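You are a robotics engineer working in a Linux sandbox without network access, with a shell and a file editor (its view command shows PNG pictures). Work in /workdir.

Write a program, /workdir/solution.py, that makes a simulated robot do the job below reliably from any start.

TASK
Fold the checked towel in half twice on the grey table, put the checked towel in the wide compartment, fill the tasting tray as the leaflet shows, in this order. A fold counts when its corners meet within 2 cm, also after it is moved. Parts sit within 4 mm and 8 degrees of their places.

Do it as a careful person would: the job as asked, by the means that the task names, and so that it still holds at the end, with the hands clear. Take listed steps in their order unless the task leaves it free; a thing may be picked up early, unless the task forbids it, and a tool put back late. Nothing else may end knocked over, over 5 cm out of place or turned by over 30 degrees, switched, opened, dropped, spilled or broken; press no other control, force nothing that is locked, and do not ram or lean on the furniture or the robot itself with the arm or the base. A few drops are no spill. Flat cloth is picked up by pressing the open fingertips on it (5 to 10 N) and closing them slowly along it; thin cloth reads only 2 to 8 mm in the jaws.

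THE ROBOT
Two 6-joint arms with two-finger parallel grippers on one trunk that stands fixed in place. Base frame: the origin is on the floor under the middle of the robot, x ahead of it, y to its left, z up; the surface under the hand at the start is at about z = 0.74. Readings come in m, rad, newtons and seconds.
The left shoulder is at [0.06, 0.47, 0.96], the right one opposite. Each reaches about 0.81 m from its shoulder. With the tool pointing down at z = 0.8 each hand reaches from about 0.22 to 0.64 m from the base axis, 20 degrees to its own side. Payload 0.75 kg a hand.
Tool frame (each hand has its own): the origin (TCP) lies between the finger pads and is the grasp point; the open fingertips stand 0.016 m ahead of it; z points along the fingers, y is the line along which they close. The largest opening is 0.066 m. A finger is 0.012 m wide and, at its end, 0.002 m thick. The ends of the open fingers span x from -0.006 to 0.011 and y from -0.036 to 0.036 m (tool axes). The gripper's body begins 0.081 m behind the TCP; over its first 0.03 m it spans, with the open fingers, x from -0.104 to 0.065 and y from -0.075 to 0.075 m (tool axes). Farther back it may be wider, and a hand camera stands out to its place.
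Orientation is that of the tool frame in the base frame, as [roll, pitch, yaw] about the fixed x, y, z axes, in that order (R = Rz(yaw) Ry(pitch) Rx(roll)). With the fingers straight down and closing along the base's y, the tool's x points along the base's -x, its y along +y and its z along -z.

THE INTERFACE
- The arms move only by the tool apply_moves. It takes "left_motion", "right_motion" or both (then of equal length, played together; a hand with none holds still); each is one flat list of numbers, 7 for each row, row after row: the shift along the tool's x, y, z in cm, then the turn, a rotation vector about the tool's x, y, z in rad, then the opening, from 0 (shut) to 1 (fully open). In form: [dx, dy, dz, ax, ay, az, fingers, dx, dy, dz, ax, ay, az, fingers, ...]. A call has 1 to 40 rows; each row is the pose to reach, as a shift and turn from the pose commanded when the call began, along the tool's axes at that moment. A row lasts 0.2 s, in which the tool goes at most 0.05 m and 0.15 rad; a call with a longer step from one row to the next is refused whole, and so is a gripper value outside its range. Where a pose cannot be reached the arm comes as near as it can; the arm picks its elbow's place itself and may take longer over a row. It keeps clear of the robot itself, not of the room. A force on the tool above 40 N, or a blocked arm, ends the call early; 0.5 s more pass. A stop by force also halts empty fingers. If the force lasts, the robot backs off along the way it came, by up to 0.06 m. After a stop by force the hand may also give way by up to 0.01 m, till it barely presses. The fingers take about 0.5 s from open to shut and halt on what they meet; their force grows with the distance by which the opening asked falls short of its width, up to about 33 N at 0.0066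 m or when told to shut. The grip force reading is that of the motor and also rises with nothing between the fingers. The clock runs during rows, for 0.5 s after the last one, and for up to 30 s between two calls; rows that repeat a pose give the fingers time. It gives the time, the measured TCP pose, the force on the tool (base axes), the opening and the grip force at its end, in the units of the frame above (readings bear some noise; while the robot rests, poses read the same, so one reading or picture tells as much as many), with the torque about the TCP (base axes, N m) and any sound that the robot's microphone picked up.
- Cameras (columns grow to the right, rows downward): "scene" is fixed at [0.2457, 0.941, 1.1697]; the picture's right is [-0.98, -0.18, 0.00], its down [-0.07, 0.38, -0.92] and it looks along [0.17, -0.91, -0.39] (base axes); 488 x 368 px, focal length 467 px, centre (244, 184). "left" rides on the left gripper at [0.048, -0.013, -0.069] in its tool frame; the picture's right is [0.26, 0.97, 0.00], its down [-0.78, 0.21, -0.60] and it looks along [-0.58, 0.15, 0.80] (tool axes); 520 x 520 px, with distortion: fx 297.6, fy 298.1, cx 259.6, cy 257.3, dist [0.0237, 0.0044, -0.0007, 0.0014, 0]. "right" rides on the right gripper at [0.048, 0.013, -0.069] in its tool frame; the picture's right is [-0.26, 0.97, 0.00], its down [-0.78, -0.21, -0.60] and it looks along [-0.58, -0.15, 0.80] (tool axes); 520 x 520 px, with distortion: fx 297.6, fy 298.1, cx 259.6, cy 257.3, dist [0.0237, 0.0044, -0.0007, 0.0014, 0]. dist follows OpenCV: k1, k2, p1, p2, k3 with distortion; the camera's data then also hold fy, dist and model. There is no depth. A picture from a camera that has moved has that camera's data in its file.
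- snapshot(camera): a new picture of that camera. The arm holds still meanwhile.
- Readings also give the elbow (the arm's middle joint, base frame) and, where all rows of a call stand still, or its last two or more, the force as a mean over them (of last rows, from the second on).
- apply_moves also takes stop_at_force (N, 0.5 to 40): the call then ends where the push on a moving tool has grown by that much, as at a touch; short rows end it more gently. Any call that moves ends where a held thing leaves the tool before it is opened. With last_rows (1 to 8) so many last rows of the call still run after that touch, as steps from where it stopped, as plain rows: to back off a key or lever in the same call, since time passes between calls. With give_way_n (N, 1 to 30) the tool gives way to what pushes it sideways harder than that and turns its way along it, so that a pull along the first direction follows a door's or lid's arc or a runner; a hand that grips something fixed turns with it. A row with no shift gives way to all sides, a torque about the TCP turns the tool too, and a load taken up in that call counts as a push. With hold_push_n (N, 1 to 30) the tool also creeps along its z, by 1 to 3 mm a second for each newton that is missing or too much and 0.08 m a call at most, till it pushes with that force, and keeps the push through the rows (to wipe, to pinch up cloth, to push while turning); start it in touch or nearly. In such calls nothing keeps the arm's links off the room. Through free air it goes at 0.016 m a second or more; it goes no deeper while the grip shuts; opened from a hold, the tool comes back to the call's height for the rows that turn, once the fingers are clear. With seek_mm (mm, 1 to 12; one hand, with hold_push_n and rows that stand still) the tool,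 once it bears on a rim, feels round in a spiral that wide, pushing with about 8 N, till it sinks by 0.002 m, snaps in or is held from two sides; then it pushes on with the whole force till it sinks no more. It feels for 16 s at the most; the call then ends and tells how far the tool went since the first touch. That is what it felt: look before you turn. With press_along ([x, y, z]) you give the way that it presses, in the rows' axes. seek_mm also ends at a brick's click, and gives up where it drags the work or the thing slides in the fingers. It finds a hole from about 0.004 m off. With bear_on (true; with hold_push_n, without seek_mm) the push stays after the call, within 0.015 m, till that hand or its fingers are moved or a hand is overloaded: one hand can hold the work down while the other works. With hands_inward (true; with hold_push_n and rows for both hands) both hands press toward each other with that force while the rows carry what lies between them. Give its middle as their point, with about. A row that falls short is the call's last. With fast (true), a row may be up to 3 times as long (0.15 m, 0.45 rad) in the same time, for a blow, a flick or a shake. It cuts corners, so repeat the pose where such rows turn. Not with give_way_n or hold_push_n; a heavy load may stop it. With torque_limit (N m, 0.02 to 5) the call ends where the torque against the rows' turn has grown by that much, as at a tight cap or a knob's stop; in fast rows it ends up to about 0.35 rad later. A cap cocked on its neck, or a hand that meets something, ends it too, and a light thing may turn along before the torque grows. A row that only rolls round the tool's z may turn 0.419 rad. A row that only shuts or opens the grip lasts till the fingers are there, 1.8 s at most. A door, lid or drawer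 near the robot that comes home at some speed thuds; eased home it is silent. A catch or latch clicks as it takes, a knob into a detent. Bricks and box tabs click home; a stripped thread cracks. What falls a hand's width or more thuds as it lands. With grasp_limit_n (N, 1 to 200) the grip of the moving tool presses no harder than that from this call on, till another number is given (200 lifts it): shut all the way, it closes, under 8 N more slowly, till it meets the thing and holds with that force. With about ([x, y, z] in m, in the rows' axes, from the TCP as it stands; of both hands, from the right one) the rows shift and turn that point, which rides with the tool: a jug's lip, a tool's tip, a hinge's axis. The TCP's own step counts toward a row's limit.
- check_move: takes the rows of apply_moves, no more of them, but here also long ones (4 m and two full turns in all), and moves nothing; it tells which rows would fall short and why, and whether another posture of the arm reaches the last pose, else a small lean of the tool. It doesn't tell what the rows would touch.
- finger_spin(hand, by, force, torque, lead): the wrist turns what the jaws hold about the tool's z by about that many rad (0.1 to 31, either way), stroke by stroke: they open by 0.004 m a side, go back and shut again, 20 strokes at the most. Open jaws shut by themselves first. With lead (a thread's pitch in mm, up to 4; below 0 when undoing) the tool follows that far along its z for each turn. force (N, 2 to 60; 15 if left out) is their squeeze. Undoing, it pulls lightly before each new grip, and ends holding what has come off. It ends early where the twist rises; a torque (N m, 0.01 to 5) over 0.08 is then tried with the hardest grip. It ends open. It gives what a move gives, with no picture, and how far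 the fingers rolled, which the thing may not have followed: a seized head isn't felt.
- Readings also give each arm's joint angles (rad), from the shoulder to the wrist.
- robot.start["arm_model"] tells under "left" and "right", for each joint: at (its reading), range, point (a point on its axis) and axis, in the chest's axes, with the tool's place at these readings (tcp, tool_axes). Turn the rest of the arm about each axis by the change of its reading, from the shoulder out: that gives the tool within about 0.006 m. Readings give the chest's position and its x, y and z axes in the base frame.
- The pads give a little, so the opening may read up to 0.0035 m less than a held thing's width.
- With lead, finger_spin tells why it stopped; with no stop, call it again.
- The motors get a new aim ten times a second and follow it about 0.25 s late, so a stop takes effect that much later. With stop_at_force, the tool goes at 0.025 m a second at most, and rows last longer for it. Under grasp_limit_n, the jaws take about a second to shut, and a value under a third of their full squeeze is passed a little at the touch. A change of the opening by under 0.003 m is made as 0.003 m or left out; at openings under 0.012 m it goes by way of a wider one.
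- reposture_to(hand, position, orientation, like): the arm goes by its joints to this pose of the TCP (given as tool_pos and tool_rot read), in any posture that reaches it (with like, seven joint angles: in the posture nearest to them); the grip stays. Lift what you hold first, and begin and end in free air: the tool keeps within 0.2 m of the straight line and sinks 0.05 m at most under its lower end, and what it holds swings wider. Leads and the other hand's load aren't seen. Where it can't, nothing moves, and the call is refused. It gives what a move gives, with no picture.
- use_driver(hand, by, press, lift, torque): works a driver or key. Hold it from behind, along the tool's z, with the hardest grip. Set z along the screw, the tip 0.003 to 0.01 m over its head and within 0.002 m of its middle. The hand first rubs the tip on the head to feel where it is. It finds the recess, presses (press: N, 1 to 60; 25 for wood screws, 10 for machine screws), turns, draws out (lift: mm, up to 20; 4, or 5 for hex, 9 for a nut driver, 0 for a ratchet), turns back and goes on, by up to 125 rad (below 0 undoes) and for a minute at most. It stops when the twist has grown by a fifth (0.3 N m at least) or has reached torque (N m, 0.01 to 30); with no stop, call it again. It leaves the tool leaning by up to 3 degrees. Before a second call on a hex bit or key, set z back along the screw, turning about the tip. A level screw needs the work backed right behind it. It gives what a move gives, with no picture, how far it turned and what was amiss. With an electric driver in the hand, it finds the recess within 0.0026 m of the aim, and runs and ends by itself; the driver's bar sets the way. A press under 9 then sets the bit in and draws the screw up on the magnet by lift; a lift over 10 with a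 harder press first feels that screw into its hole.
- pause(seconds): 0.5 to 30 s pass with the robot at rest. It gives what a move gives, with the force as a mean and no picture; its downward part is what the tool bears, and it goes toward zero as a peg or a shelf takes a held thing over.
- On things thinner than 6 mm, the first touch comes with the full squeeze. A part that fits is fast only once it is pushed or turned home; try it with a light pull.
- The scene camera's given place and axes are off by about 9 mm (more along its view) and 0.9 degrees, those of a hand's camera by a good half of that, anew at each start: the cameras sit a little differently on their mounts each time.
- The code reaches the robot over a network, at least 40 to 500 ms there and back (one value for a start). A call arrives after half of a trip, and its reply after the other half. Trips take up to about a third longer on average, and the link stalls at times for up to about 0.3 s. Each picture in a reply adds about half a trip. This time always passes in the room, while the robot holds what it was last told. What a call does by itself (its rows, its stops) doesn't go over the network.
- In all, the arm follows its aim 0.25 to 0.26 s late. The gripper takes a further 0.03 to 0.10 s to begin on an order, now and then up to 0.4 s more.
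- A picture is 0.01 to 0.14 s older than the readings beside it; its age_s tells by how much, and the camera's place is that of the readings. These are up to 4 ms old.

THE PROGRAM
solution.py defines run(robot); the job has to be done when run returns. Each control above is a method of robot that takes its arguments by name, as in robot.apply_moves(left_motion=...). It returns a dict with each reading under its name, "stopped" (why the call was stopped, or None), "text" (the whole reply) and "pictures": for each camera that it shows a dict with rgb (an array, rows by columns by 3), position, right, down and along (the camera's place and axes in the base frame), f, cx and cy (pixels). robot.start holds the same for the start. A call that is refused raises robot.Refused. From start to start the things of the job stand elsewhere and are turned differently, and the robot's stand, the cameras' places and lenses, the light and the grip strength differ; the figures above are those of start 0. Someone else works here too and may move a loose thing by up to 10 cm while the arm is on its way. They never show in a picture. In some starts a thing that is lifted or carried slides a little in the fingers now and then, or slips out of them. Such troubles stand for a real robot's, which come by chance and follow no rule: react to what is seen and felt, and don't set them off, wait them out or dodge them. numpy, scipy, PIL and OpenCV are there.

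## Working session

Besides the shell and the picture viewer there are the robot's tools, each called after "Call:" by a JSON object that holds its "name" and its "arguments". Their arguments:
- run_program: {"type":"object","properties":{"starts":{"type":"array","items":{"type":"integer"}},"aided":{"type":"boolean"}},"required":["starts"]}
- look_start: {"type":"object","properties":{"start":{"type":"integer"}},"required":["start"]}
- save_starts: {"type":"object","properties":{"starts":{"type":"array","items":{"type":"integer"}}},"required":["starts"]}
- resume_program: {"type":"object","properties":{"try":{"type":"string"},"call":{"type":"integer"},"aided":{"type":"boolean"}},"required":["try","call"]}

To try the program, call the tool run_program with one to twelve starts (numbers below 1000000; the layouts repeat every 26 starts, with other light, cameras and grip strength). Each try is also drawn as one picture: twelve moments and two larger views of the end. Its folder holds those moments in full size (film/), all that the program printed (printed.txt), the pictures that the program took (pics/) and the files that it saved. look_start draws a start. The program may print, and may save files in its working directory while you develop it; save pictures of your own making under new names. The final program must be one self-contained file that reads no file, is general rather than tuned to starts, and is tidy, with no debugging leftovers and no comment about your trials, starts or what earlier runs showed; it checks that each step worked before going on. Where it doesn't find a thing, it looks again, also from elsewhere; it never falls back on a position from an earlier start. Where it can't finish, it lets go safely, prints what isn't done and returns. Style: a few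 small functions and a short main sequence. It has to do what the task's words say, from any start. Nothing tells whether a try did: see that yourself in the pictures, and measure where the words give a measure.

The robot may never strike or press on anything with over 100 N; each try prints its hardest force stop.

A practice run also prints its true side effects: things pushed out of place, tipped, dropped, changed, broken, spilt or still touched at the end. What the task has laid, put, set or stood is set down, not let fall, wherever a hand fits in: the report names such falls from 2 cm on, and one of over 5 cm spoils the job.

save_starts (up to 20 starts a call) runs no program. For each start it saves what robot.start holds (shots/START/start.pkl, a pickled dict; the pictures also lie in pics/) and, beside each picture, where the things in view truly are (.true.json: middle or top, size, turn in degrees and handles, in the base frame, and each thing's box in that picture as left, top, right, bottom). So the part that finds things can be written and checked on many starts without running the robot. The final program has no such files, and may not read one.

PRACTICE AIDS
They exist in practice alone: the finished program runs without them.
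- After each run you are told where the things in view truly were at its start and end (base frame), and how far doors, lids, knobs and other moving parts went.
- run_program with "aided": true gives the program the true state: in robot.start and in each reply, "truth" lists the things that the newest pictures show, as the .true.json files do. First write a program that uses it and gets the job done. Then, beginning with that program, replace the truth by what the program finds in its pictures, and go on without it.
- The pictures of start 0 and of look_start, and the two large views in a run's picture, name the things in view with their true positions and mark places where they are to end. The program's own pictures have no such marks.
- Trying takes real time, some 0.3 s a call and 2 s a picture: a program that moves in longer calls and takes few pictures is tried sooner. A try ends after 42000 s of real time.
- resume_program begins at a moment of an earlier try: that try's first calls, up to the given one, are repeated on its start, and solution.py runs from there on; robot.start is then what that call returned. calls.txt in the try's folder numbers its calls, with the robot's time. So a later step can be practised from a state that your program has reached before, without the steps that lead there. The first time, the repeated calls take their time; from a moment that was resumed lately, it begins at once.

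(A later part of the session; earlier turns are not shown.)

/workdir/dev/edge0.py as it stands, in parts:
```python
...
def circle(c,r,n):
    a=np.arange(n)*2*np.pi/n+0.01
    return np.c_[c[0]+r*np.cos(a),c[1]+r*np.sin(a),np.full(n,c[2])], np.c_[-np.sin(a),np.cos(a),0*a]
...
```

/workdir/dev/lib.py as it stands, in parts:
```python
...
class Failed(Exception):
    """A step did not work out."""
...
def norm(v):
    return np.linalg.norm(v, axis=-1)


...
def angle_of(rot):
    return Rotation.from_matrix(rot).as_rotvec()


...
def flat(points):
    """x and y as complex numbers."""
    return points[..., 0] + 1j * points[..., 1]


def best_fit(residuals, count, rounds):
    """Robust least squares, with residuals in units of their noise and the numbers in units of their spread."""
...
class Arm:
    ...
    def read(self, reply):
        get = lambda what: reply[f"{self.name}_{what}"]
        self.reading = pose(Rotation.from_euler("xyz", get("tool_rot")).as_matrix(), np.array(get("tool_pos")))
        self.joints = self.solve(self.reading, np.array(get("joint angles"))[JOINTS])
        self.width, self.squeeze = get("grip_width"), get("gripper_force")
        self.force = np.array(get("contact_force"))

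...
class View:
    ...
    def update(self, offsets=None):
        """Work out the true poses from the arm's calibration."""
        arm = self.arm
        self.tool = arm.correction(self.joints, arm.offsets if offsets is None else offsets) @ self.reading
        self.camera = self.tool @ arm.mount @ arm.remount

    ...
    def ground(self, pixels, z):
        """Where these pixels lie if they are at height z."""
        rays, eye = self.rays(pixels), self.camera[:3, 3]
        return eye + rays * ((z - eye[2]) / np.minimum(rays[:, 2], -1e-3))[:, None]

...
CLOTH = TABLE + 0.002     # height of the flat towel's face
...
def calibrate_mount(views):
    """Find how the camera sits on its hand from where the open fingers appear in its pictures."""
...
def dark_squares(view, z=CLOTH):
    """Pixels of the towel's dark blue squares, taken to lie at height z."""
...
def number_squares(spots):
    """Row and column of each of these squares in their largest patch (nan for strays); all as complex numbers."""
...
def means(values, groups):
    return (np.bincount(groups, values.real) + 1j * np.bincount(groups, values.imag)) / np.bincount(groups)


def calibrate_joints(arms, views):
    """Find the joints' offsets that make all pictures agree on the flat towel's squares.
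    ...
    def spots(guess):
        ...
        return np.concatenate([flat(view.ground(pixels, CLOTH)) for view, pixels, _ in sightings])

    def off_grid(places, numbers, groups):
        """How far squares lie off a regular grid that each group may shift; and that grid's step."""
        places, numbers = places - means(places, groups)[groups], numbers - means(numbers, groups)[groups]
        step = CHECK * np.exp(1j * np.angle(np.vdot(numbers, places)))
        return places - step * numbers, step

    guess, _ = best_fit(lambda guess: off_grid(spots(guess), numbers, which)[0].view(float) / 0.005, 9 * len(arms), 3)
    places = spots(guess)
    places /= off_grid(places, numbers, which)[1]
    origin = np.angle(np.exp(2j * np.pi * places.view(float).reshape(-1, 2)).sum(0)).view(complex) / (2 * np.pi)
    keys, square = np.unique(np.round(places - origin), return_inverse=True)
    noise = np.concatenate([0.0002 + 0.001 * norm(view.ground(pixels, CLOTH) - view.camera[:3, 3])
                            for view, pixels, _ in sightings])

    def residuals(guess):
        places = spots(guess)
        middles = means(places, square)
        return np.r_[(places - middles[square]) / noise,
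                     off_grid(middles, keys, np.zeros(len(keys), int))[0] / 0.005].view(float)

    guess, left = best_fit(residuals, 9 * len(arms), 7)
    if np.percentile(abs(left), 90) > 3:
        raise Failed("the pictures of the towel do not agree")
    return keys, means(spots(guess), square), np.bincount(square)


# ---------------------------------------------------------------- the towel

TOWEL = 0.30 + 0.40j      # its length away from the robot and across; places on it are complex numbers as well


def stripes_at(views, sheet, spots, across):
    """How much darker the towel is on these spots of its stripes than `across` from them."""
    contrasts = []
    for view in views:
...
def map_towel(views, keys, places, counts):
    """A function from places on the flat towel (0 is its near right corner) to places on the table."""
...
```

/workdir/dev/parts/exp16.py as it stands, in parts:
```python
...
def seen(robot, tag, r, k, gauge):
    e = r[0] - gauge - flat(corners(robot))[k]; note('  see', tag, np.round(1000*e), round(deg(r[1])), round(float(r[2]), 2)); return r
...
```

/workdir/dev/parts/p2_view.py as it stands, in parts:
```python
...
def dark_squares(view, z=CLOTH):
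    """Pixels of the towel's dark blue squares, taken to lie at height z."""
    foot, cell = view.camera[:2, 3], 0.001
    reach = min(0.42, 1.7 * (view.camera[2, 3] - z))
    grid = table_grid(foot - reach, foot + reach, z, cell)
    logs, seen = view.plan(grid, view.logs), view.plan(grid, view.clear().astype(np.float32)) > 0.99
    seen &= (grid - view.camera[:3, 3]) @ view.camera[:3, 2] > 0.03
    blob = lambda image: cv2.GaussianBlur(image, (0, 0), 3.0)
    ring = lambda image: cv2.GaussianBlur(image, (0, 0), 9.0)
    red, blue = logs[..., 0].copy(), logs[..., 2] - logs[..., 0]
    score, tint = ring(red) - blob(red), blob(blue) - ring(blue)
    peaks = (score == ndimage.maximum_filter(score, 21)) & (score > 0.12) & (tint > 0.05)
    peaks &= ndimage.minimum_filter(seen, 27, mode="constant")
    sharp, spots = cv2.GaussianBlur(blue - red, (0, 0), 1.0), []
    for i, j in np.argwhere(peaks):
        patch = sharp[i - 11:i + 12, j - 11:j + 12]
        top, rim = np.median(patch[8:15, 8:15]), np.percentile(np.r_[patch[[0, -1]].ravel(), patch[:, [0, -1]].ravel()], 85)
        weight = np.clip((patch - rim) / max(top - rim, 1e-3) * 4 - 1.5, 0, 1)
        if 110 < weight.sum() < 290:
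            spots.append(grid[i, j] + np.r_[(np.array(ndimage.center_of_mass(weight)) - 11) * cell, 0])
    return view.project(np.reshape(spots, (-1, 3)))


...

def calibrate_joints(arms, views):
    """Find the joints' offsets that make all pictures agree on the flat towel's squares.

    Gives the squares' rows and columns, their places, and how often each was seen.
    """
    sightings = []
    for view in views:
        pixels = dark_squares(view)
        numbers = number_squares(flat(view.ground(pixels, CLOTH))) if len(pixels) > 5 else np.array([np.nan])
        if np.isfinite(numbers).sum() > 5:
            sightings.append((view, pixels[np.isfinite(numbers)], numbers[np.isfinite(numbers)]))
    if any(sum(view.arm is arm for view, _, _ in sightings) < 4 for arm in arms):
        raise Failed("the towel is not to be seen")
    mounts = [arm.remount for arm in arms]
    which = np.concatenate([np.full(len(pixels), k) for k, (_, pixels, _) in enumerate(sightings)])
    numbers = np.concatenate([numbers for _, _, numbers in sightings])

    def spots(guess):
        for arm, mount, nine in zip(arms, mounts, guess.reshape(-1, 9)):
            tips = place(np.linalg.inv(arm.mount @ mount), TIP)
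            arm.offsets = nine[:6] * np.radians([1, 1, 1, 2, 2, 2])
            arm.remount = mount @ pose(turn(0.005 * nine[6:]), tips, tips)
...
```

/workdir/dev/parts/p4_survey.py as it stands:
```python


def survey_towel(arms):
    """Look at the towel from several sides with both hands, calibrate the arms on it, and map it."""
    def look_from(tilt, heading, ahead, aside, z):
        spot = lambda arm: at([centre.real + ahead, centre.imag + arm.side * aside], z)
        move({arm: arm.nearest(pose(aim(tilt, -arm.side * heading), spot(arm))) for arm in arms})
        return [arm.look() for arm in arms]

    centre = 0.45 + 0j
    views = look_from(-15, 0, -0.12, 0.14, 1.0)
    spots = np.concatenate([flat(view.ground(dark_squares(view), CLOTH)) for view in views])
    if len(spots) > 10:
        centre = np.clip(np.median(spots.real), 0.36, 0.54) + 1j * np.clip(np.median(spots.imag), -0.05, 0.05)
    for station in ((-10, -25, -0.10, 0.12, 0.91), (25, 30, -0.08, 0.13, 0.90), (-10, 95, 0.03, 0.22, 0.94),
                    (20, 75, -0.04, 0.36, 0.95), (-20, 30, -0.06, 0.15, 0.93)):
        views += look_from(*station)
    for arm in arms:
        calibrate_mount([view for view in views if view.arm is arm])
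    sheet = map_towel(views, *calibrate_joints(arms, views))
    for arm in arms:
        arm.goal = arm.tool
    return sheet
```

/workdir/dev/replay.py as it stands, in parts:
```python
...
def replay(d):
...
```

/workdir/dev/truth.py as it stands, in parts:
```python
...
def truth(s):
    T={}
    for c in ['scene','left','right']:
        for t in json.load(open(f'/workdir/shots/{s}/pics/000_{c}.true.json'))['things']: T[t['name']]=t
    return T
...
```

```bash
cd /workdir/dev; python3 rep2.py 020 0 1 2 4 7 8 10 11 12 16 3 9 2>&1 | cut -c1-230
```

```text
0 ('ABC',0.086,(0.026,0.006,0.75,22)) 18:38:08; w0.0023,0.0023; fold1 R 7,6 L 1,10; w0.0046; 
   low [337] c0 -24,-328 c1 -13,-326 c3 -2,-9 @417,232 dz82; TRY A 30 1.6 c0,c1 [[-41,-14],[-39,-7]]; retry R 10,4 L 2,9; w0.0035; 
   low [314] c0 -15,-301 c1 -10,-303 c3 -2,-9 @417,232 dz81; TRY B 40 1.4 c0,c1 [[-28,-8],[-30,-8]]; retry R 4,-10 L 1,8; w0.0041; 
   low [312] c0 -9,-287 c1 -13,-303 c3 -1,-9 @417,231 dz83; TRY C 38 1.0 c0,c1 [[-12,-7],[-28,-14]]; top c2 417,-5; high v 46 1.2; 
   fold2 [37] c0 -20,-25 c1 -16,7 c3 -2,-8 @420,-6 dz19; see pack (26+30j) 5 0.44; see pack (-31+28j) 86 0.62; w0.0067; 
   peeled [27] c0 13,-22 c1 -9,-14 c3 8,-3 @312,17 dz11; 
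   end [146] c0 -57,-133 c1 -81,-120 c3 6,-3 @404,-216 dz10;
1 ('BCD',0.086,(0.031,0.005,0.8,22)) 18:38:06; w0.0023,0.0022; fold1 R 13,17 L -8,12; w0.0038; 
   low [339] c0 -6,-326 c1 11,-325 c3 8,-12 @400,238 dz93; TRY B 44 1.2 c0,c1 [[-41,3],[-40,4]]; retry R 23,-31 L -8,12; w0.0031; 
   low [330] c0 -6,-296 c1 -8,-321 c3 8,-10 @400,229 dz78; TRY C 40 1.1 c0,c1 [[-20,-14],[-45,-9]]; retry R 17,-42 L -8,10; w0.007; 
   low [346] c0 -3,-312 c1 -10,-335 c3 8,-10 @400,222 dz87; TRY D 46 0.6 c0,c1 [[-26,-11],[-49,-2]]; retry R 12,-49 L -7,8; w0.0038; 
   low [267] c0 12,-239 c1 12,-264 c3 6,-8 @401,221 dz49; TRY E 42 1.4 c0,c1 [[-3,-37],[-28,-49]]; retry R -1,-93 L -7,7; w0.0031; 
   low [239] c0 29,-196 c1 32,-237 c3 7,-8 @394,231 dz1; TRY B 24 1.4 c0,c1 [[7,-87],[-33,-88]]; top c2 402,-106; high v 28 1.6; 
   fold2 [43] c0 9,-40 c1 4,-42 c3 6,-8 @402,-106 dz10; see pack (-44+162j) 2 0.62; see pack (-166-35j) 88 0.62; w0.0; carry 0.04 None [0.0]; 
   peeled [42] c0 40,4 c1 41,-1 c3 9,5 @426,10 dz11; carry 0.022 None [0.0]; 
   end [42] c0 40,4 c1 41,-2 c3 9,5 @426,10 dz11;
2 ('CDE',0.086,(0.026,0.0075,0.75,28)) 18:38:36; Traceback (most recent call last):; <run_path>.Failed: the pictures of the towel do not agree;
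4 ('DEF',0.086,(0.031,0.007,0.8,15)) 18:38:08; w0.002,0.002; fold1 R 17,8 L 2,11; w0.0042; 
   low [331] c0 -17,-316 c1 -4,-321 c3 -3,-10 @417,224 dz85; TRY D 44 0.5 c0,c1 [[-36,-2],[-41,-6]]; retry R 28,-1 L 2,9; w0.0087; 
   low [345] c0 -20,-325 c1 -26,-336 c3 -2,-10 @414,215 dz87; TRY E 16 0.4 c0,c1 [[-45,-1],[-56,-12]]; retry R 5,-21 L 3,9; w0.0036; 
   low [286] c0 -2,-253 c1 -11,-281 c3 -3,-10 @415,209 dz71; TRY F 44 0.6 c0,c1 [[-21,-15],[-49,-31]]; retry R -1,-28 L 3,9; w0.0053; 
   low [231] c0 10,-227 c1 24,-230 c3 -3,-10 @412,204 dz1; TRY E 44 1.7 c0,c1 [[-41,-84],[-44,-84]]; retry R 31,-41 L 2,9; w0.0104; 
   low [221] c0 18,-171 c1 1,-221 c3 -2,-10 @409,190 dz13; TRY B 48 1.2 c0,c1 [[-8,-62],[-58,-74]]; top c2 409,190; high v 48 1.1; 
   fold2 [124] c0 -16,26 c1 -71,-85 c3 -5,-9 @400,-98 dz18; see pack (9+87j) -7 0.29; see pack (-79+32j) 75 0.17; w0.0078; 
   peeled [121] c0 -20,-14 c1 93,-56 c3 10,-3 @397,12 dz16; 
   end [120] c0 -25,-19 c1 81,-74 c3 14,-2 @422,-320 dz12;
7 ('EFA',0.086,(0.026,0.005,0.75,15)) 18:38:08; w0.0039,0.0021; fold1 R 11,8 L 2,11; w0.0039; 
   low [336] c0 -28,-322 c1 -16,-326 c3 -3,-8 @421,226 dz85; TRY E 48 0.6 c0,c1 [[-40,-2],[-44,-6]]; retry R 31,2 L 3,9; w0.0087; 
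   low [341] c0 -38,-329 c1 -18,-331 c3 -3,-8 @419,214 dz80; TRY F 46 0.7 c0,c1 [[-42,-10],[-44,-11]]; retry R 46,-7 L 2,9; w0.0024; 
   low [366] c0 -69,-359 c1 -21,-246 c3 -6,-4 @418,197 dz6; TRY A 36 0.4 c0,c1 [[-127,-86],[-14,-80]]; retry R 31,118 L 9,1; w0.009; 
   low [337] c0 -60,-332 c1 -11,-232 c3 -9,0 @421,192 dz2; TRY E 22 1.5 c0,c1 [[-140,-88],[-40,-86]]; retry R 18,117 L 9,0; w0.0066; 
   low [269] c0 -33,-251 c1 -20,-227 c3 -9,0 @421,192 dz93; TRY B 24 0.4 c0,c1 [[-23,5],[0,-57]]; top c2 405,-3; high v 46 0.9; 
   fold2 [157] c0 -47,-18 c1 -26,-154 c3 -8,-2 @405,-3 dz23; see pack (17+2j) 15 0.24; see pack (-2+5j) 99 0.72; w0.0; carry 0.04 stopped in row 5 (right hand): the held thing left the tool; the commanded pose is now the measured;
   peeled [170] c0 6,-57 c1 163,-44 c3 0,-9 @305,10 dz21; carry 0.022 None [0.0]; 
   end [169] c0 7,-57 c1 162,-44 c3 0,-9 @305,10 dz21;
8 ('FAB',0.086,(0.021,0.006,0.7,22)) 18:38:35; w0.0024,0.0022; fold1 R 9,7 L 3,7; w0.0046; 
   low [325] c0 -15,-319 c1 0,-320 c3 -3,-7 @420,230 dz60; TRY F 40 0.6 c0,c1 [[-36,-26],[-37,-25]]; retry R 13,-16 L 3,7; w0.0081; 
   low [339] c0 -5,-311 c1 -8,-330 c3 -4,-6 @419,223 dz80; TRY A 30 0.6 c0,c1 [[-25,-20],[-44,-6]]; retry R 1,-48 L 3,6; w0.0027; 
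   low [307] c0 -25,-306 c1 3,-250 c3 -4,-7 @418,208 dz44; TRY B 30 0.5 c0,c1 [[-69,-89],[-13,-45]]; retry R 9,28 L 3,6; w0.0024; 
   low [264] c0 -14,-264 c1 -17,-216 c3 -3,-7 @428,171 dz20; TRY E 30 1.4 c0,c1 [[-75,-93],[-27,-73]]; top c2 412,-22; high v 28 0.7; 
   fold2 [242] c0 -43,-231 c1 4,-97 c3 -5,7 @412,-22 dz22; see pack (17+249j) -1 0.39; see pack (-234+66j) 85 0.51; w0.0024; 
   peeled [236] c0 216,-78 c1 96,-14 c3 -8,-4 @329,24 dz7; 
   end [210] c0 201,43 c1 91,22 c3 -4,-2 @314,-345 dz8;
10 ('FDB',0.091,(0.026,0.006,0.75,22)) 18:38:37; w0.004,0.0021; fold1 R 13,7 L 6,7; w0.0043; 
   low [363] c0 -48,-350 c1 -32,-355 c3 -6,-8 @423,227 dz70; TRY F 22 0.6 c0,c1 [[-43,-21],[-48,-22]]; retry R 17,4 L 6,7; w0.0078; 
   low [352] c0 -45,-341 c1 -23,-339 c3 -6,-7 @422,204 dz76; TRY D 38 0.5 c0,c1 [[-51,-11],[-49,-18]]; retry R 19,4 L 5,6; w0.0039; 
   low [343] c0 -24,-328 c1 -12,-334 c3 -6,-5 @420,192 dz83; TRY B 44 0.5 c0,c1 [[-43,-5],[-49,-10]]; retry R 14,-9 L 6,5; w0.0034; 
   low [331] c0 -4,-305 c1 -8,-321 c3 -6,-5 @417,181 dz83; TRY E 48 0.4 c0,c1 [[-23,-4],[-39,-7]]; retry R 4,-19 L 5,5; w0.0034; 
   low [264] c0 -1,-261 c1 0,-263 c3 -6,-5 @415,177 dz28; TRY B 46 0.6 c0,c1 [[-24,-60],[-26,-63]]; top c2 417,-69; high v 48 1.4; 
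   fold2 [57] c0 1,-43 c1 0,-57 c3 -7,-5 @417,-69 dz5; see pack (-30+102j) 2 0.49; see pack (-115-0j) 75 0.49; w0.0019; 
   peeled [51] c0 36,-11 c1 47,-20 c3 2,-5 @399,0 dz5; 
   end [52] c0 37,10 c1 49,10 c3 4,0 @364,-320 dz15;
11 ('AEC',0.091,(0.031,0.005,0.8,22)) 18:38:36; w0.0019,0.0026; fold1 R 10,6 L 10,8; w0.0051; 
   low [342] c0 -29,-331 c1 -16,-334 c3 -10,-8 @419,237 dz75; TRY A 34 1.6 c0,c1 [[-40,-20],[-43,-13]]; retry R 11,3 L 10,8; w0.0038; 
   low [329] c0 -17,-316 c1 -5,-321 c3 -10,-7 @419,234 dz79; TRY E 42 1.2 c0,c1 [[-35,-8],[-40,-11]]; retry R 8,-18 L 10,6; w0.0045; 
   low [330] c0 -4,-307 c1 -7,-322 c3 -10,-7 @416,228 dz74; TRY C 42 1.3 c0,c1 [[-24,-15],[-39,-17]]; retry R 6,-21 L 10,6; w0.0083; 
   low [350] c0 -15,-328 c1 -17,-341 c3 -10,-5 @414,215 dz82; TRY E 44 0.8 c0,c1 [[-39,-6],[-52,-8]]; retry R 0,-19 L 10,6; w0.0035; 
   low [254] c0 19,-236 c1 14,-252 c3 -10,-6 @412,210 dz60; TRY B 42 0.7 c0,c1 [[2,-27],[-13,-54]]; top c2 426,-69; high v 48 1.2; 
   fold2 [36] c0 -22,-22 c1 3,-36 c3 -11,-4 @430,-69 dz6; see pack (-11+83j) 6 0.3; see pack (-92+46j) 87 0.3; w0.0038; 
   peeled [27] c0 1,-22 c1 14,1 c3 0,-11 @379,12 dz9; 
   end [75] c0 -59,-40 c1 -33,-40 c3 -1,-7 @447,-275 dz22;
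12 ('BFD',0.091,(0.026,0.0075,0.75,28)) 18:38:34; w0.0023,0.0023; fold1 R 12,10 L -1,7; w0.0048; 
   low [345] c0 -34,-331 c1 -23,-336 c3 1,-7 @418,228 dz78; TRY B 46 0.7 c0,c1 [[-47,-10],[-52,-12]]; retry R 11,0 L -1,7; w0.0069; 
   low [328] c0 -23,-310 c1 -18,-318 c3 1,-7 @414,198 dz80; TRY F 44 0.6 c0,c1 [[-44,-6],[-52,-7]]; retry R 12,-3 L -1,7; w0.0076; 
   low [309] c0 -11,-294 c1 -9,-299 c3 1,-7 @412,189 dz79; TRY D 42 0.8 c0,c1 [[-36,-6],[-41,-6]]; retry R 5,-14 L -1,7; w0.0067; 
   low [318] c0 4,-295 c1 -12,-305 c3 1,-8 @410,182 dz91; TRY E 46 0.9 c0,c1 [[-31,-3],[-41,4]]; retry R -2,-27 L -1,7; w0.0067; 
   low [324] c0 0,-306 c1 -21,-317 c3 1,-7 @410,181 dz79; TRY B 52 0.6 c0,c1 [[-36,-7],[-47,-21]]; top c2 443,-11; high v 50 1.0; 
   fold2 [45] c0 -21,-8 c1 -31,26 c3 -1,-7 @443,-11 dz5; see pack (7+38j) 0 0.44; see pack (2-1j) 94 0.64; w0.0037; 
   peeled [46] c0 4,-18 c1 -24,-34 c3 7,0 @318,6 dz6; 
   end [49] c0 -12,-28 c1 -34,-25 c3 4,3 @343,-301 dz12;
16 ('CAE',0.091,(0.031,0.007,0.8,15)) 18:38:35; w0.0024,0.0021; fold1 R 10,7 L 0,11; w0.0075; 
   low [329] c0 -26,-321 c1 -8,-321 c3 -1,-10 @416,235 dz69; TRY C 42 1.3 c0,c1 [[-36,-19],[-36,-19]]; retry R 10,-1 L 1,9; w0.0042; 
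   low [323] c0 -24,-301 c1 -18,-310 c3 -1,-9 @410,205 dz92; TRY A 40 0.7 c0,c1 [[-36,3],[-45,0]]; retry R -3,-15 L 1,9; w0.0084; 
   low [318] c0 -33,-298 c1 -36,-304 c3 -1,-9 @412,223 dz86; TRY E 28 1.5 c0,c1 [[-49,-3],[-55,0]]; top c2 421,-44; high v 28 0.3; 
   fold2 [58] c0 -19,-53 c1 -26,-51 c3 -4,-7 @421,-44 dz10; see pack (16+62j) -14 0.5; see pack (-60+6j) 83 0.45; w0.003; 
   peeled [57] c0 55,-14 c1 45,-10 c3 7,-3 @333,25 dz11; 
   end [52] c0 51,-8 c1 36,-1 c3 5,3 @330,-326 dz9;
3 ('DBF',0.091,(0.026,0.005,0.75,15)) 18:38:08; w0.0022,0.0023; fold1 R 10,6 L 9,6; w0.004; 
   low [323] c0 -44,-310 c1 -21,-316 c3 -9,-5 @468,230 dz67; TRY D 46 0.6 c0,c1 [[-31,-19],[-37,-21]]; retry R 20,-56 L 9,5; w0.0054; 
   low [303] c0 -17,-286 c1 -1,-295 c3 -9,-4 @468,223 dz68; TRY B 38 1.3 c0,c1 [[-5,-23],[-14,-21]]; retry R 14,-41 L 9,4; w0.0036; 
   low [292] c0 -2,-256 c1 -2,-289 c3 -9,-5 @467,228 dz42; TRY F 24 1.5 c0,c1 [[-9,-53],[-42,-49]]; retry R 7,-20 L 9,5; w0.0117; 
   low [275] c0 -3,-249 c1 -7,-272 c3 -10,-4 @467,226 dz40; TRY E 40 1.4 c0,c1 [[-8,-49],[-31,-46]]; top c2 462,-64; high v 46 1.6; 
   fold2 [66] c0 -30,-59 c1 -11,-47 c3 -10,-3 @463,-60 dz8; see pack (6+97j) 1 0.71; see pack (-111+55j) 92 -0.08; w0.0049; 
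   peeled [72] c0 27,-67 c1 35,-46 c3 -5,-10 @452,16 dz6; 
   end [71] c0 8,-70 c1 18,-50 c3 -4,-5 @487,-323 dz8;
9 ('ECA',0.091,(0.021,0.006,0.7,22)) 18:38:08; w0.0024,0.002; fold1 R 12,6 L 5,6; w0.0024; 
   low [397] c0 -15,-397 c1 -74,-334 c3 -5,-6 @471,233 dz45; TRY E 36 0.7 c0,c1 [[-107,-86],[-44,-41]]; retry R -38,21 L 5,6; w0.002; 
   low [388] c0 -15,-388 c1 -41,-287 c3 -5,-7 @470,226 dz11; TRY C 22 1.7 c0,c1 [[-137,-88],[-36,-77]]; retry R -50,81 L 6,3; w0.002; 
   low [370] c0 -47,-367 c1 -19,-274 c3 -6,-3 @464,212 dz15; TRY A 26 1.7 c0,c1 [[-160,-86],[-67,-71]]; top c2 450,-89; high v 34 0.4; 
   fold2 [142] c0 -40,-121 c1 -19,-56 c3 -18,19 @450,-85 dz30; see pack (17+170j) -4 0.05; see pack (-237+11j) 92 0.07; w0.0054; 
   peeled [164] c0 133,-71 c1 47,-20 c3 -21,-15 @445,19 dz29; 
   end [162] c0 142,-35 c1 42,-2 c3 -18,-8 @427,-315 dz26;
```

```bash
cd /workdir
cd dev; cat replay.py parts/devlog.py build.sh; ls ../runs/020_start2 ../runs/020_start2/pics; cat ../runs/020_start2/calls.txt | cut -c1-150
```

```text
import pickle, numpy as np, lib
from lib import *
class Rb: pass
def load(d): return pickle.load(open(f'/workdir/runs/{d}/log.pkl','rb'))
def replay(d):
    log=load(d); r=Rb(); r.start=log[0][1]
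    arms={n:Arm(r,n) for n in('left','right')}; views=[]
    for e in log[1:]:
        if e[0]=='keep':
            if e[1]=='calib':
                for n,(o,m) in e[2].items(): arms[n].offsets,arms[n].remount=o,m
                for v in views: v.update()
        elif e[0]=='snapshot':
            n=e[1]['camera']
            if n in arms:
                v=View(e[2]['pictures'][n],arms[n]); v.truth={t['name']:t for t in e[2].get('truth',[])}; v.n=e[3]; views.append(v)
        elif 'time' in e[2]:
            for a in arms.values(): a.read(e[2])
    return log,arms,views
def kept(log,tag): return [e[2] for e in log if e[0]=='keep' and e[1]==tag]


# ---- DEV ONLY
import pickle, time
LOG = []
class Logged:
    def __init__(s, robot):
        s.r = robot; s.start = robot.start; s.Refused = robot.Refused; s.last = robot.start; s.truth = robot.start.get('truth'); s.n = 0
        LOG.append(('start', robot.start))
    def __getattr__(s, name):
        def call(**kw):
            s.n += 1
            r = getattr(s.r, name)(**kw)
            if r.get('truth'): s.truth = r['truth'] + [t for t in s.truth or [] if t['name'] not in [u['name'] for u in r['truth']]]
            if 'time' in r: s.last = r
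            LOG.append((name, kw, r, s.n))
            return r
        return call
    def thing(s, name):
        for t in s.truth or []:
            if t['name'] == name: return t
OUT = open('out.txt', 'w')
def note(*a):
    with np.printoptions(precision=4, suppress=True, linewidth=200): print(*a, file=OUT, flush=True)
def keep(tag, obj): LOG.append(('keep', tag, obj))
def dump(): pickle.dump(LOG, open('log.pkl', 'wb'))
#!/bin/bash
# usage: build.sh exp.py  -> dev build ; parts p*.py in order
cd /workdir/dev/parts; cat $(ls p[0-9]*.py | LC_ALL=C sort) devlog.py ids.py "$@" > /workdir/solution.py; python3 -m py_compile /workdir/solution.py
cat $(ls p[0-9]*.py | LC_ALL=C sort) > /workdir/dev/lib.py
../runs/020_start2:
calls.txt
film
film.png
log.pkl
out.txt
pics
printed.txt
solution.py

../runs/020_start2/pics:
000_left.json
000_left.png
000_right.json
000_right.png
000_scene.json
000_scene.png
002_left.json
002_left.png
003_right.json
003_right.png
006_left.json
006_left.png
007_right.json
007_right.png
009_left.json
009_left.png
010_right.json
010_right.png
013_left.json
013_left.png
014_right.json
014_right.png
016_left.json
016_left.png
017_right.json
017_right.png
020_left.json
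020_left.png
021_right.json
021_right.png
1 4.1 s apply_moves
2 4.3 s snapshot
3 4.5 s snapshot
4 6.7 s apply_moves
5 6.9 s snapshot
6 7.2 s snapshot
7 10.2 s apply_moves
8 10.3 s snapshot
9 10.6 s snapshot
10 13.7 s apply_moves
11 13.9 s snapshot
12 14.2 s snapshot
13 16.4 s apply_moves
14 16.5 s snapshot
15 16.8 s snapshot
16 19.6 s apply_moves
17 19.9 s snapshot
18 20.2 s snapshot
```

```bash
cd /workdir/dev; cat > dbg20.py <<'E'
from replay import *
import lib
log,arms,views=replay('020_start2')
A=list(arms.values())
for a in A: calibrate_mount([v for v in views if v.arm is a]); print(a.name, np.round(a.remount[:3,3]*1000,1), np.degrees(angle_of(a.remount[:3,:3])).round(2))
for v in views:
    px=dark_squares(v); sp=flat(v.ground(px,CLOTH)); n=number_squares(sp)
    print(v.arm.name,len(px),np.isfinite(n).sum(), np.round(v.camera[:3,3],3))
ob=lib.best_fit
def bf(r,c,k):
    g,l=ob(r,c,k); print('fit',np.round(g,1),np.percentile(abs(l),[50,75,90,97]).round(2)); return g,l
lib.best_fit=bf
try: lib.calibrate_joints(A,views)
except Failed as e: print(e)
import cv2
im=np.vstack([np.hstack([cv2.resize(v.rgb,(260,260)) for v in views[k::2]]) for k in (0,1)])
cv2.imwrite('m.png',im[...,::-1])
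E
python3 dbg20.py
```

```text
left [-6.4  2.8  1.7] [-0.09 -0.23 -0.22]
right [ 3.1 -0.7  5.5] [-0.16 -0.09 -0.05]
left 22 21 [0.306 0.123 1.07 ]
right 27 18 [ 0.304 -0.125  1.076]
left 13 12 [0.239 0.076 0.985]
right 15 11 [ 0.239 -0.108  0.981]
left 26 26 [0.211 0.135 0.945]
right 22 21 [ 0.214 -0.164  0.941]
left 37 37 [0.375 0.238 1.015]
right 42 36 [ 0.377 -0.265  1.013]
left 22 20 [0.287 0.405 1.   ]
right 40 36 [ 0.29  -0.431  0.997]
left 25 24 [0.277 0.13  1.009]
right 27 23 [ 0.279 -0.163  1.006]
fit [-0.8 -0.  -0.4  0.3 -0.1  2.1 -0.8 -0.1 -0.4 -0.7 -1.9  2.3  1.3  0.1
  0.1  0.3  0.   0. ] [0.5  0.82 1.23 2.38]
fit [ 0.1 -0.1  0.3  0.3 -0.7  2.1 -1.5 -0.4 -0.6 -1.6 -0.5  0.1  1.6  0.9
  0.1 -1.1 -0.2  0. ] [ 0.69  1.24  4.11 14.92]
the pictures of the towel do not agree
```

View /workdir/dev/m.png

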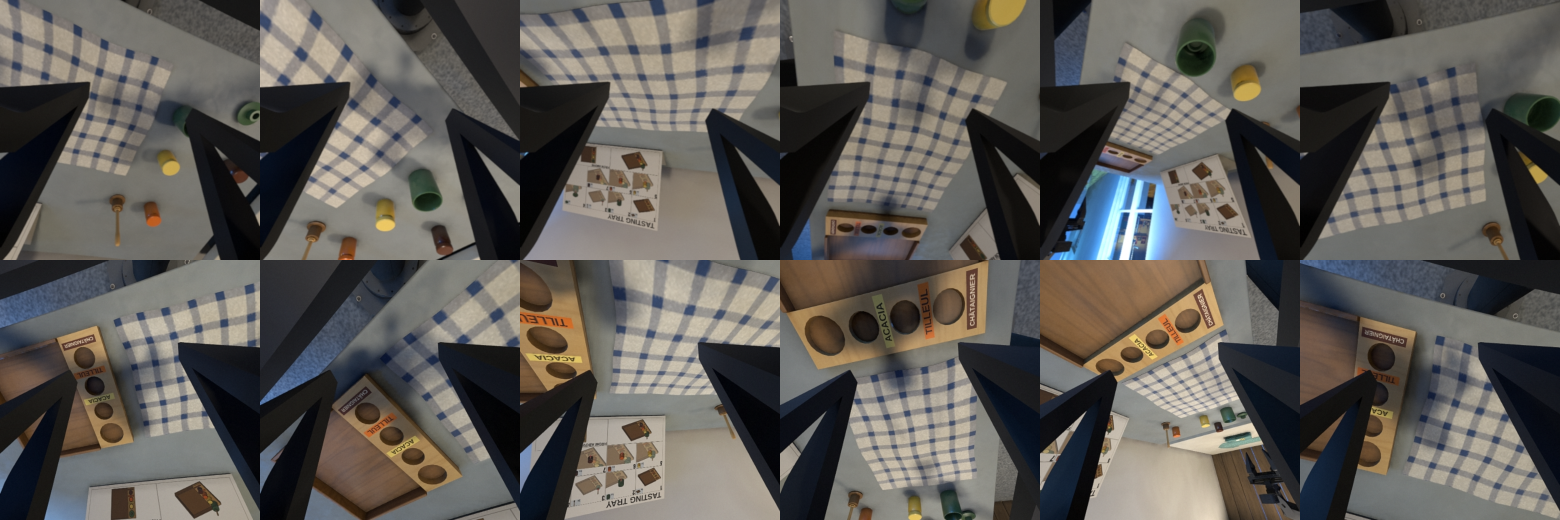

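```bash
cd /workdir/dev; cat >> dbg20.py <<'E'
# per-view phases after stage 1
for a in A: a.offsets=np.zeros(6); calibrate_mount([v for v in views if v.arm is a])
class Stop(Exception): pass
def bf(r,c,k):
    g,l=ob(r,c,k); r(g); raise Stop
lib.best_fit=bf
try: lib.calibrate_joints(A,views)
except Stop: pass
T=views[0].truth['checked towel']['own_corners']; c=flat(np.array(T)); w=(c[1]-c[0])/abs(c[1]-c[0])
for v in views:
    px=dark_squares(v); sp=flat(v.ground(px,CLOTH)); n=number_squares(sp); sp=sp[np.isfinite(n)]
    q=((sp-c[0])/w-.007-.007j)/.05
    ph=np.angle(np.exp(2j*np.pi*q.view(float).reshape(-1,2)).sum(0))/2/np.pi
    print(v.arm.name,(ph*50).round(1), q.real.min().round(1),q.real.max().round(1),q.imag.min().round(1),q.imag.max().round(1))
E
python3 dbg20.py | tail -12
```

```text
left [10.5 11.8] 0.1 5.3 2.3 7.4
right [-2.2  3.6] -0.1 5.0 -0.0 4.1
left [11.3  9.5] 0.2 5.2 4.1 7.3
right [-4.6  0.4] -0.3 5.0 -1.3 3.1
left [16.8 13.2] 0.3 5.4 1.3 7.4
right [-7.8  7.2] 0.8 5.0 -1.7 4.1
left [11.1 13.5] 0.1 5.3 0.0 7.4
right [-2.1  0.5] -0.0 5.0 0.1 6.1
left [9.5 8.8] 0.1 5.2 4.1 7.3
right [-12.7 -13.8] 0.7 4.7 -1.4 2.7
left [12.1 11.4] 0.2 5.3 2.2 7.3
right [-2.2  4.5] -0.1 5.1 -0.7 5.0
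```

```bash
cd /workdir/dev; python3 - <<'E'
p='parts/p2_view.py'; s=open(p).read()
a=s.index("    guess, _ = best_fit(lambda guess: off_grid(spots(guess)")
s=s[:a]+'''    def residuals(guess):
        places = spots(guess)
        middles = means(places, square)
        return np.r_[(places - middles[square]) / noise,
                     off_grid(middles, keys, np.zeros(len(keys), int))[0] / 0.005].view(float)

    guess, _ = best_fit(lambda guess: off_grid(spots(guess), numbers, which)[0].view(float) / 0.005, 9 * len(arms), 3)
    noise = np.concatenate([0.0002 + 0.001 * norm(view.ground(pixels, CLOTH) - view.camera[:3, 3])
                            for view, pixels, _ in sightings])
    for _ in range(3):
        places = spots(guess)
        shifts = places / off_grid(places, numbers, which)[1] - numbers
        shifts = means(shifts / noise ** 4, which) / means(1 / noise ** 4, which)
        origin = np.angle(np.exp(2j * np.pi * shifts.view(float).reshape(-1, 2)).sum(0)).view(complex) / (2 * np.pi)
        keys, square = np.unique(numbers + np.round(shifts - origin)[which], return_inverse=True)
        guess, left = best_fit(residuals, 9 * len(arms), 7)
        if np.percentile(abs(left), 90) < 3:
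            return keys, means(spots(guess), square), np.bincount(square)
    raise Failed("the pictures of the towel do not agree")
'''
open(p,'w').write(s)
E
./build.sh cloth5.py exp16.py; cat > calall.py <<'E'
from replay import *
import lib,sys,glob,time
ob=lib.best_fit
def bf(r,c,k):
    g,l=ob(r,c,k); P.append(round(np.percentile(abs(l),90),1)); return g,l
lib.best_fit=bf
for d in sorted(glob.glob('../runs/020_*')+glob.glob('../runs/019_*')):
    d=d.split('/')[-1]; log,arms,views=replay(d); A=list(arms.values()); views=views[:12]; P=[]
    for a in A: a.offsets=np.zeros(6); a.remount=np.eye(4)
    for v in views: v.update()
    t=time.time()
    for a in A: calibrate_mount([v for v in views if v.arm is a])
    try:
        sheet=map_towel(views,*lib.calibrate_joints(A,views)); c=flat(np.array(views[0].truth['checked towel']['own_corners']))
        print(d,P,np.round(1000*(sheet(np.array([0,.3,.3+.4j,.4j]))-c)),round(time.time()-t,1))
    except Failed as e: print(d,P,e)
E
python3 calall.py
```

```text
019_start0 [np.float64(0.9), np.float64(1.0)] [-6.-5.j -5.-7.j  1.-8.j -2.-2.j] 3.2
019_start1 [np.float64(0.9), np.float64(0.9)] [-3.-2.j -1.-3.j  3.-4.j -1.+1.j] 3.0
019_start10 [np.float64(0.9), np.float64(0.9)] [6.+0.j 7.+4.j 6.+0.j 4.+1.j] 3.0
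019_start11 [np.float64(0.9), np.float64(1.0)] [ 0.-0.j  1.+3.j  0.-1.j -1.+1.j] 3.2
019_start12 [np.float64(0.9), np.float64(1.0)] [-1.-1.j -1.+1.j  3.-4.j  0.+0.j] 3.0
019_start16 [np.float64(1.0), np.float64(1.1)] [-2.-5.j -0.-4.j  3.-6.j  0.-3.j] 3.0
019_start2 [np.float64(1.0), np.float64(1.4)] [-3.-2.j -1.-1.j -0.-6.j  0.-1.j] 3.0
019_start3 [np.float64(0.9), np.float64(1.1)] [-4.-3.j -4.-3.j  1.-5.j -3.-2.j] 4.3
019_start4 [np.float64(0.9), np.float64(1.0)] [ 3. -3.j  4. -7.j 13.-10.j  9. -3.j] 3.2
019_start7 [np.float64(0.9), np.float64(1.3)] [-6.-1.j -7.+2.j -8.-2.j -8.+0.j] 3.3
019_start8 [np.float64(0.9), np.float64(1.0)] [2.+1.j 2.+3.j 2.+1.j 0.+2.j] 3.4
019_start9 [np.float64(0.9), np.float64(1.4)] [4.-0.j 5.+4.j 3.+1.j 0.+1.j] 3.0
020_start0 [np.float64(0.9), np.float64(1.1)] [-9. -7.j -8.-10.j -0.-11.j -3. -4.j] 3.1
020_start1 [np.float64(0.9), np.float64(1.3)] [-3.-2.j -2.-2.j  2.-5.j -1.+0.j] 3.2
020_start10 [np.float64(1.0), np.float64(1.0)] [8.+1.j 8.+5.j 7.+3.j 4.+3.j] 4.4
020_start11 [np.float64(0.9), np.float64(0.9)] [ 0.-0.j  1.+3.j  1.-0.j -1.+2.j] 3.1
020_start12 [np.float64(0.9), np.float64(1.0)] [-1.-1.j -1.+0.j  2.-4.j -0.-0.j] 3.2
020_start16 [np.float64(1.0), np.float64(2.0)] [-1.-3.j -1.-3.j  5.-5.j  1.-2.j] 3.0
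020_start2 [np.float64(1.2), np.float64(9.5), np.float64(9.5), np.float64(9.5)] the pictures of the towel do not agree
020_start3 [np.float64(0.9), np.float64(1.1)] [-4.-4.j -3.-3.j  1.-5.j -3.-2.j] 3.3
020_start4 [np.float64(1.0), np.float64(1.0)] [ 3. -4.j  3. -8.j 12.-12.j  9. -4.j] 3.0
020_start7 [np.float64(0.9), np.float64(1.4)] [-6.-1.j -7.+3.j -9.-1.j -8.+1.j] 3.2
020_start8 [np.float64(0.9), np.float64(1.0)] [1.+1.j 2.+3.j 2.+1.j 0.+2.j] 3.4
020_start9 [np.float64(0.9), np.float64(1.3)] [6.+0.j 6.+4.j 2.+2.j 1.+1.j] 3.1
```

```bash
cd /workdir/dev; cat > dbg20.py <<'E'
from replay import *
import lib
log,arms,views=replay('020_start2')
A=list(arms.values())
for a in A: calibrate_mount([v for v in views if v.arm is a])
try: lib.calibrate_joints(A,views)
except Failed as e: print(e)
T=views[0].truth['checked towel']['own_corners']; c=flat(np.array(T)); w=(c[1]-c[0])/abs(c[1]-c[0])
ims=[]
for v in views:
    px=dark_squares(v); sp=flat(v.ground(px,CLOTH)); n=number_squares(sp); ok=np.isfinite(n); sp=sp[ok]
    q=((sp-c[0])/w-.007-.007j)/.05; d=q-n[ok]; m=np.median(d.real)+1j*np.median(d.imag)
    print(v.arm.name,np.round(m,2),np.round(50*np.sort(abs(d-m))[-6:]))
    im=v.rgb.copy()
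    for p,k in zip(px,ok): cv2.circle(im,tuple(np.int32(p)),5,(255,0,0) if k else (0,255,0),2)
    if v.arm.name=='right': ims.append(im)
cv2.imwrite('m.png',np.vstack([np.hstack(ims[:3]),np.hstack(ims[3:])])[...,::-1])
E
python3 dbg20.py
```

```text
the pictures of the towel do not agree
left (1.31+6.17j) [6. 6. 6. 6. 6. 7.]
right (1.29+1.11j) [5. 5. 6. 7. 8. 9.]
left (0.28+6.15j) [4. 5. 6. 7. 7. 7.]
right (0.23+0.08j) [ 5.  5.  6.  7.  8. 18.]
left (4.34+5.17j) [ 6.  7.  7.  8.  9. 13.]
right (2.23+1.16j) [ 6.  8.  9. 11. 11. 13.]
left (2.3+1.16j) [ 6.  6.  7.  8.  8. 10.]
right (1.33+3.04j) [10. 10. 14. 15. 15. 15.]
left (3.31+6.2j) [5. 6. 6. 6. 6. 6.]
right (2.28+0.51j) [ 8.  9.  9.  9. 10. 15.]
left (3.32+5.19j) [6. 6. 7. 7. 7. 7.]
right (2.31+1.13j) [10. 10. 11. 11. 12. 13.]
```

View /workdir/dev/m.png

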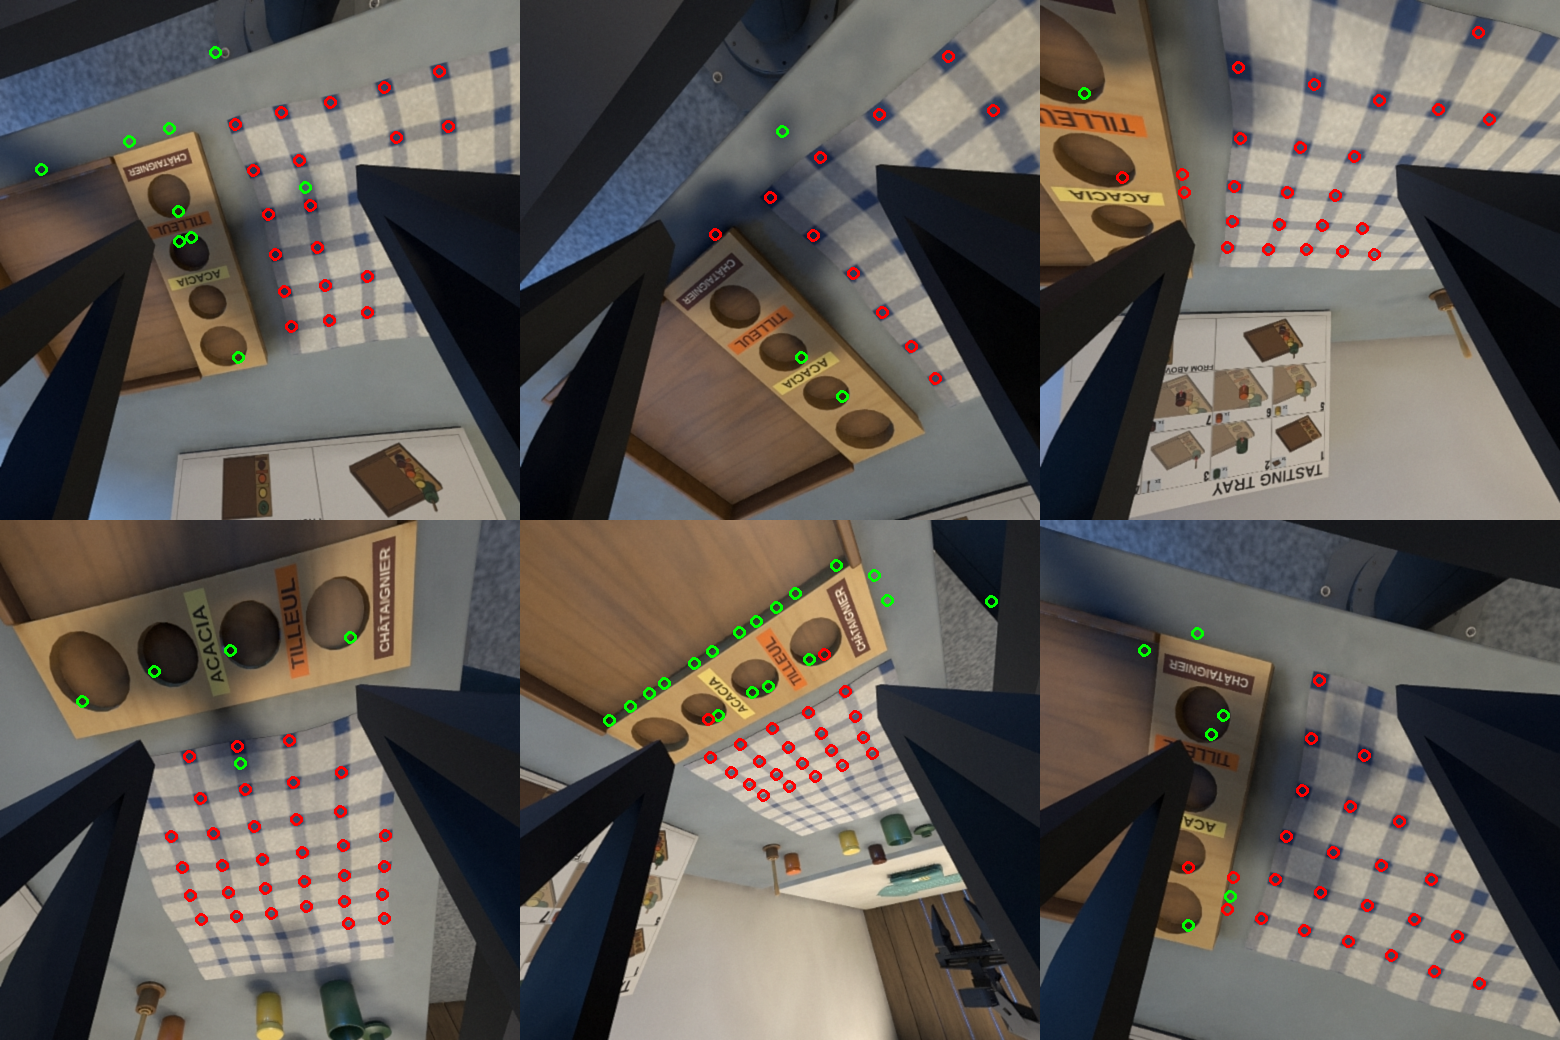

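```bash
cd /workdir/dev; python3 - <<'E'
p='parts/p2_view.py'; s=open(p).read()
s=s.replace('''    peaks &= ndimage.minimum_filter(seen, 27, mode="constant")
''','''    peaks &= ndimage.minimum_filter(seen, 27, mode="constant")
    if peaks.any():
        reddest = ndimage.maximum_filter(cv2.GaussianBlur(-blue, (0, 0), 2.0), 31)
        peaks &= reddest < np.percentile(reddest[peaks], 30) + 0.2
''')
s=s.replace('''def calibrate_joints(arms, views):
    """Find the joints' offsets that make all pictures agree on the flat towel's squares.

    Gives the squares' rows and columns, their places, and how often each was seen.
    """
    sightings = []
    for view in views:
        pixels = dark_squares(view)
        numbers = number_squares(flat(view.ground(pixels, CLOTH))) if len(pixels) > 5 else np.array([np.nan])
        if np.isfinite(numbers).sum() > 5:
            sightings.append((view, pixels[np.isfinite(numbers)], numbers[np.isfinite(numbers)]))
    if any(sum(view.arm is arm for view, _, _ in sightings) < 4 for arm in arms):
        raise Failed("the towel is not to be seen")
''','''def sight_squares(views):
    """The views that show a patch of the towel, each with its squares' pixels and numbers."""
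    sightings = []
    for view in views:
        pixels = dark_squares(view)
        numbers = number_squares(flat(view.ground(pixels, CLOTH))) if len(pixels) > 5 else np.array([np.nan])
        if np.isfinite(numbers).sum() > 5:
            sightings.append((view, pixels[np.isfinite(numbers)], numbers[np.isfinite(numbers)]))
    return sightings


def calibrate_joints(arms, sightings):
    """Find the joints' offsets that make all pictures agree on the flat towel's squares.

    Gives the squares' rows and columns, their places, and how often each was seen.
    """
    if any(sum(view.arm is arm for view, _, _ in sightings) < 4 for arm in arms):
        raise Failed("too few pictures agree on the towel")
''')
s=s.replace('''        for view in views:
            view.update()
        return np.concatenate([flat''','''        for view, _, _ in sightings:
            view.update()
        return np.concatenate([flat''')
a=s.index("    for _ in range(3):\n        places = spots(guess)")
s=s[:a]+'''    places = spots(guess)
    shifts = places / off_grid(places, numbers, which)[1] - numbers
    shifts = means(shifts / noise ** 4, which) / means(1 / noise ** 4, which)
    origin = np.angle(np.exp(2j * np.pi * shifts.view(float).reshape(-1, 2)).sum(0)).view(complex) / (2 * np.pi)
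    keys, square = np.unique(numbers + np.round(shifts - origin)[which], return_inverse=True)
    guess, left = best_fit(residuals, 9 * len(arms), 7)
    misfits = [np.median(abs(left.view(complex)[:len(which)][which == k])) for k in range(len(sightings))]
    if max(misfits) < 2.5:
        return keys, means(spots(guess), square), np.bincount(square)
    for arm, mount in zip(arms, mounts):
        arm.remount = mount
    return calibrate_joints(arms, [s for s, misfit in zip(sightings, misfits) if misfit < max(misfits)])
'''
open(p,'w').write(s)
p='parts/p4_survey.py'; s=open(p).read()
s=s.replace('''    sheet = map_towel(views, *calibrate_joints(arms, views))
    for arm in arms:
        arm.goal = arm.tool
    return sheet''','''    squares = calibrate_joints(arms, sight_squares(views))
    for arm in arms:
        arm.goal = arm.tool
    for view in views:
        view.update()
    return map_towel(views, *squares)''')
open(p,'w').write(s)
s=open('calall.py').read().replace("sheet=map_towel(views,*lib.calibrate_joints(A,views));","sq=lib.calibrate_joints(A,sight_squares(views)); [v.update() for v in views]; sheet=map_towel(views,*sq);").replace("P.append(round(np.percentile(abs(l),90),1))","P.append(round(float(np.percentile(abs(l),90)),1))")
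open('calall.py','w').write(s)
E
./build.sh cloth5.py exp16.py; python3 calall.py
```

```text
019_start0 [0.9, 1.0] [-6.-5.j -5.-7.j  1.-8.j -2.-2.j] 3.8
019_start1 [0.9, 1.0] [-3.-2.j -1.-3.j  2.-4.j -1.+1.j] 3.3
019_start10 [0.9, 0.9] [6.+0.j 7.+3.j 6.+0.j 4.+1.j] 3.3
019_start11 [0.9, 1.0] [ 0.-0.j  1.+2.j  0.-1.j -1.+1.j] 3.5
019_start12 [0.9, 1.0] [-1.-1.j -1.+1.j  3.-4.j  0.+0.j] 3.2
019_start16 [0.9, 1.0] [-2.-3.j -1.-2.j  3.-5.j -0.-2.j] 3.3
019_start2 [0.9, 1.3] [-4.-3.j -1.-3.j -1.-7.j  0.-2.j] 3.7
019_start3 [0.9, 1.0] [-5.-3.j -4.-3.j  1.-5.j -3.-2.j] 3.5
019_start4 [0.9, 1.0] [ 3. -3.j  4. -7.j 13.-10.j  9. -3.j] 3.2
019_start7 [0.9, 1.3] [-6.-1.j -7.+2.j -8.-2.j -8.+0.j] 4.6
019_start8 [0.9, 1.0] [2.+1.j 2.+3.j 2.+1.j 0.+2.j] 3.5
019_start9 [0.9, 1.4] [4.-0.j 5.+4.j 3.+1.j 0.+1.j] 3.4
020_start0 [0.9, 0.9] [-8.-5.j -8.-8.j  0.-9.j -2.-2.j] 3.7
020_start1 [0.9, 1.1] [-3.-3.j -1.-2.j  2.-5.j -1.+0.j] 3.2
020_start10 [0.9, 1.0] [8.+1.j 8.+5.j 7.+3.j 4.+3.j] 4.0
020_start11 [0.9, 0.9] [ 0.-0.j  1.+3.j  1.-0.j -1.+2.j] 3.6
020_start12 [1.0, 1.0] [-1.-1.j -1.+0.j  2.-4.j -0.-0.j] 3.3
020_start16 [1.0, 2.0, 1.0, 1.2] [-1.-3.j -1.-3.j  4.-5.j  1.-2.j] 5.1
020_start2 [0.9, 1.2] [-4.-1.j -2.-2.j -2.-6.j -1.-1.j] 3.3
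020_start3 [0.9, 1.1] [-4.-4.j -3.-3.j  1.-5.j -3.-2.j] 3.3
020_start4 [0.9, 0.9] [ 3. -4.j  3. -8.j 12.-12.j  9. -4.j] 4.2
020_start7 [0.9, 1.4] [-6.-1.j -6.+3.j -9.-1.j -8.+1.j] 4.6
020_start8 [0.9, 0.9] [1.+0.j 2.+3.j 2.+1.j 0.+2.j] 5.8
020_start9 [0.9, 1.3] [6.+0.j 6.+4.j 2.+2.j 1.+1.j] 5.7
```

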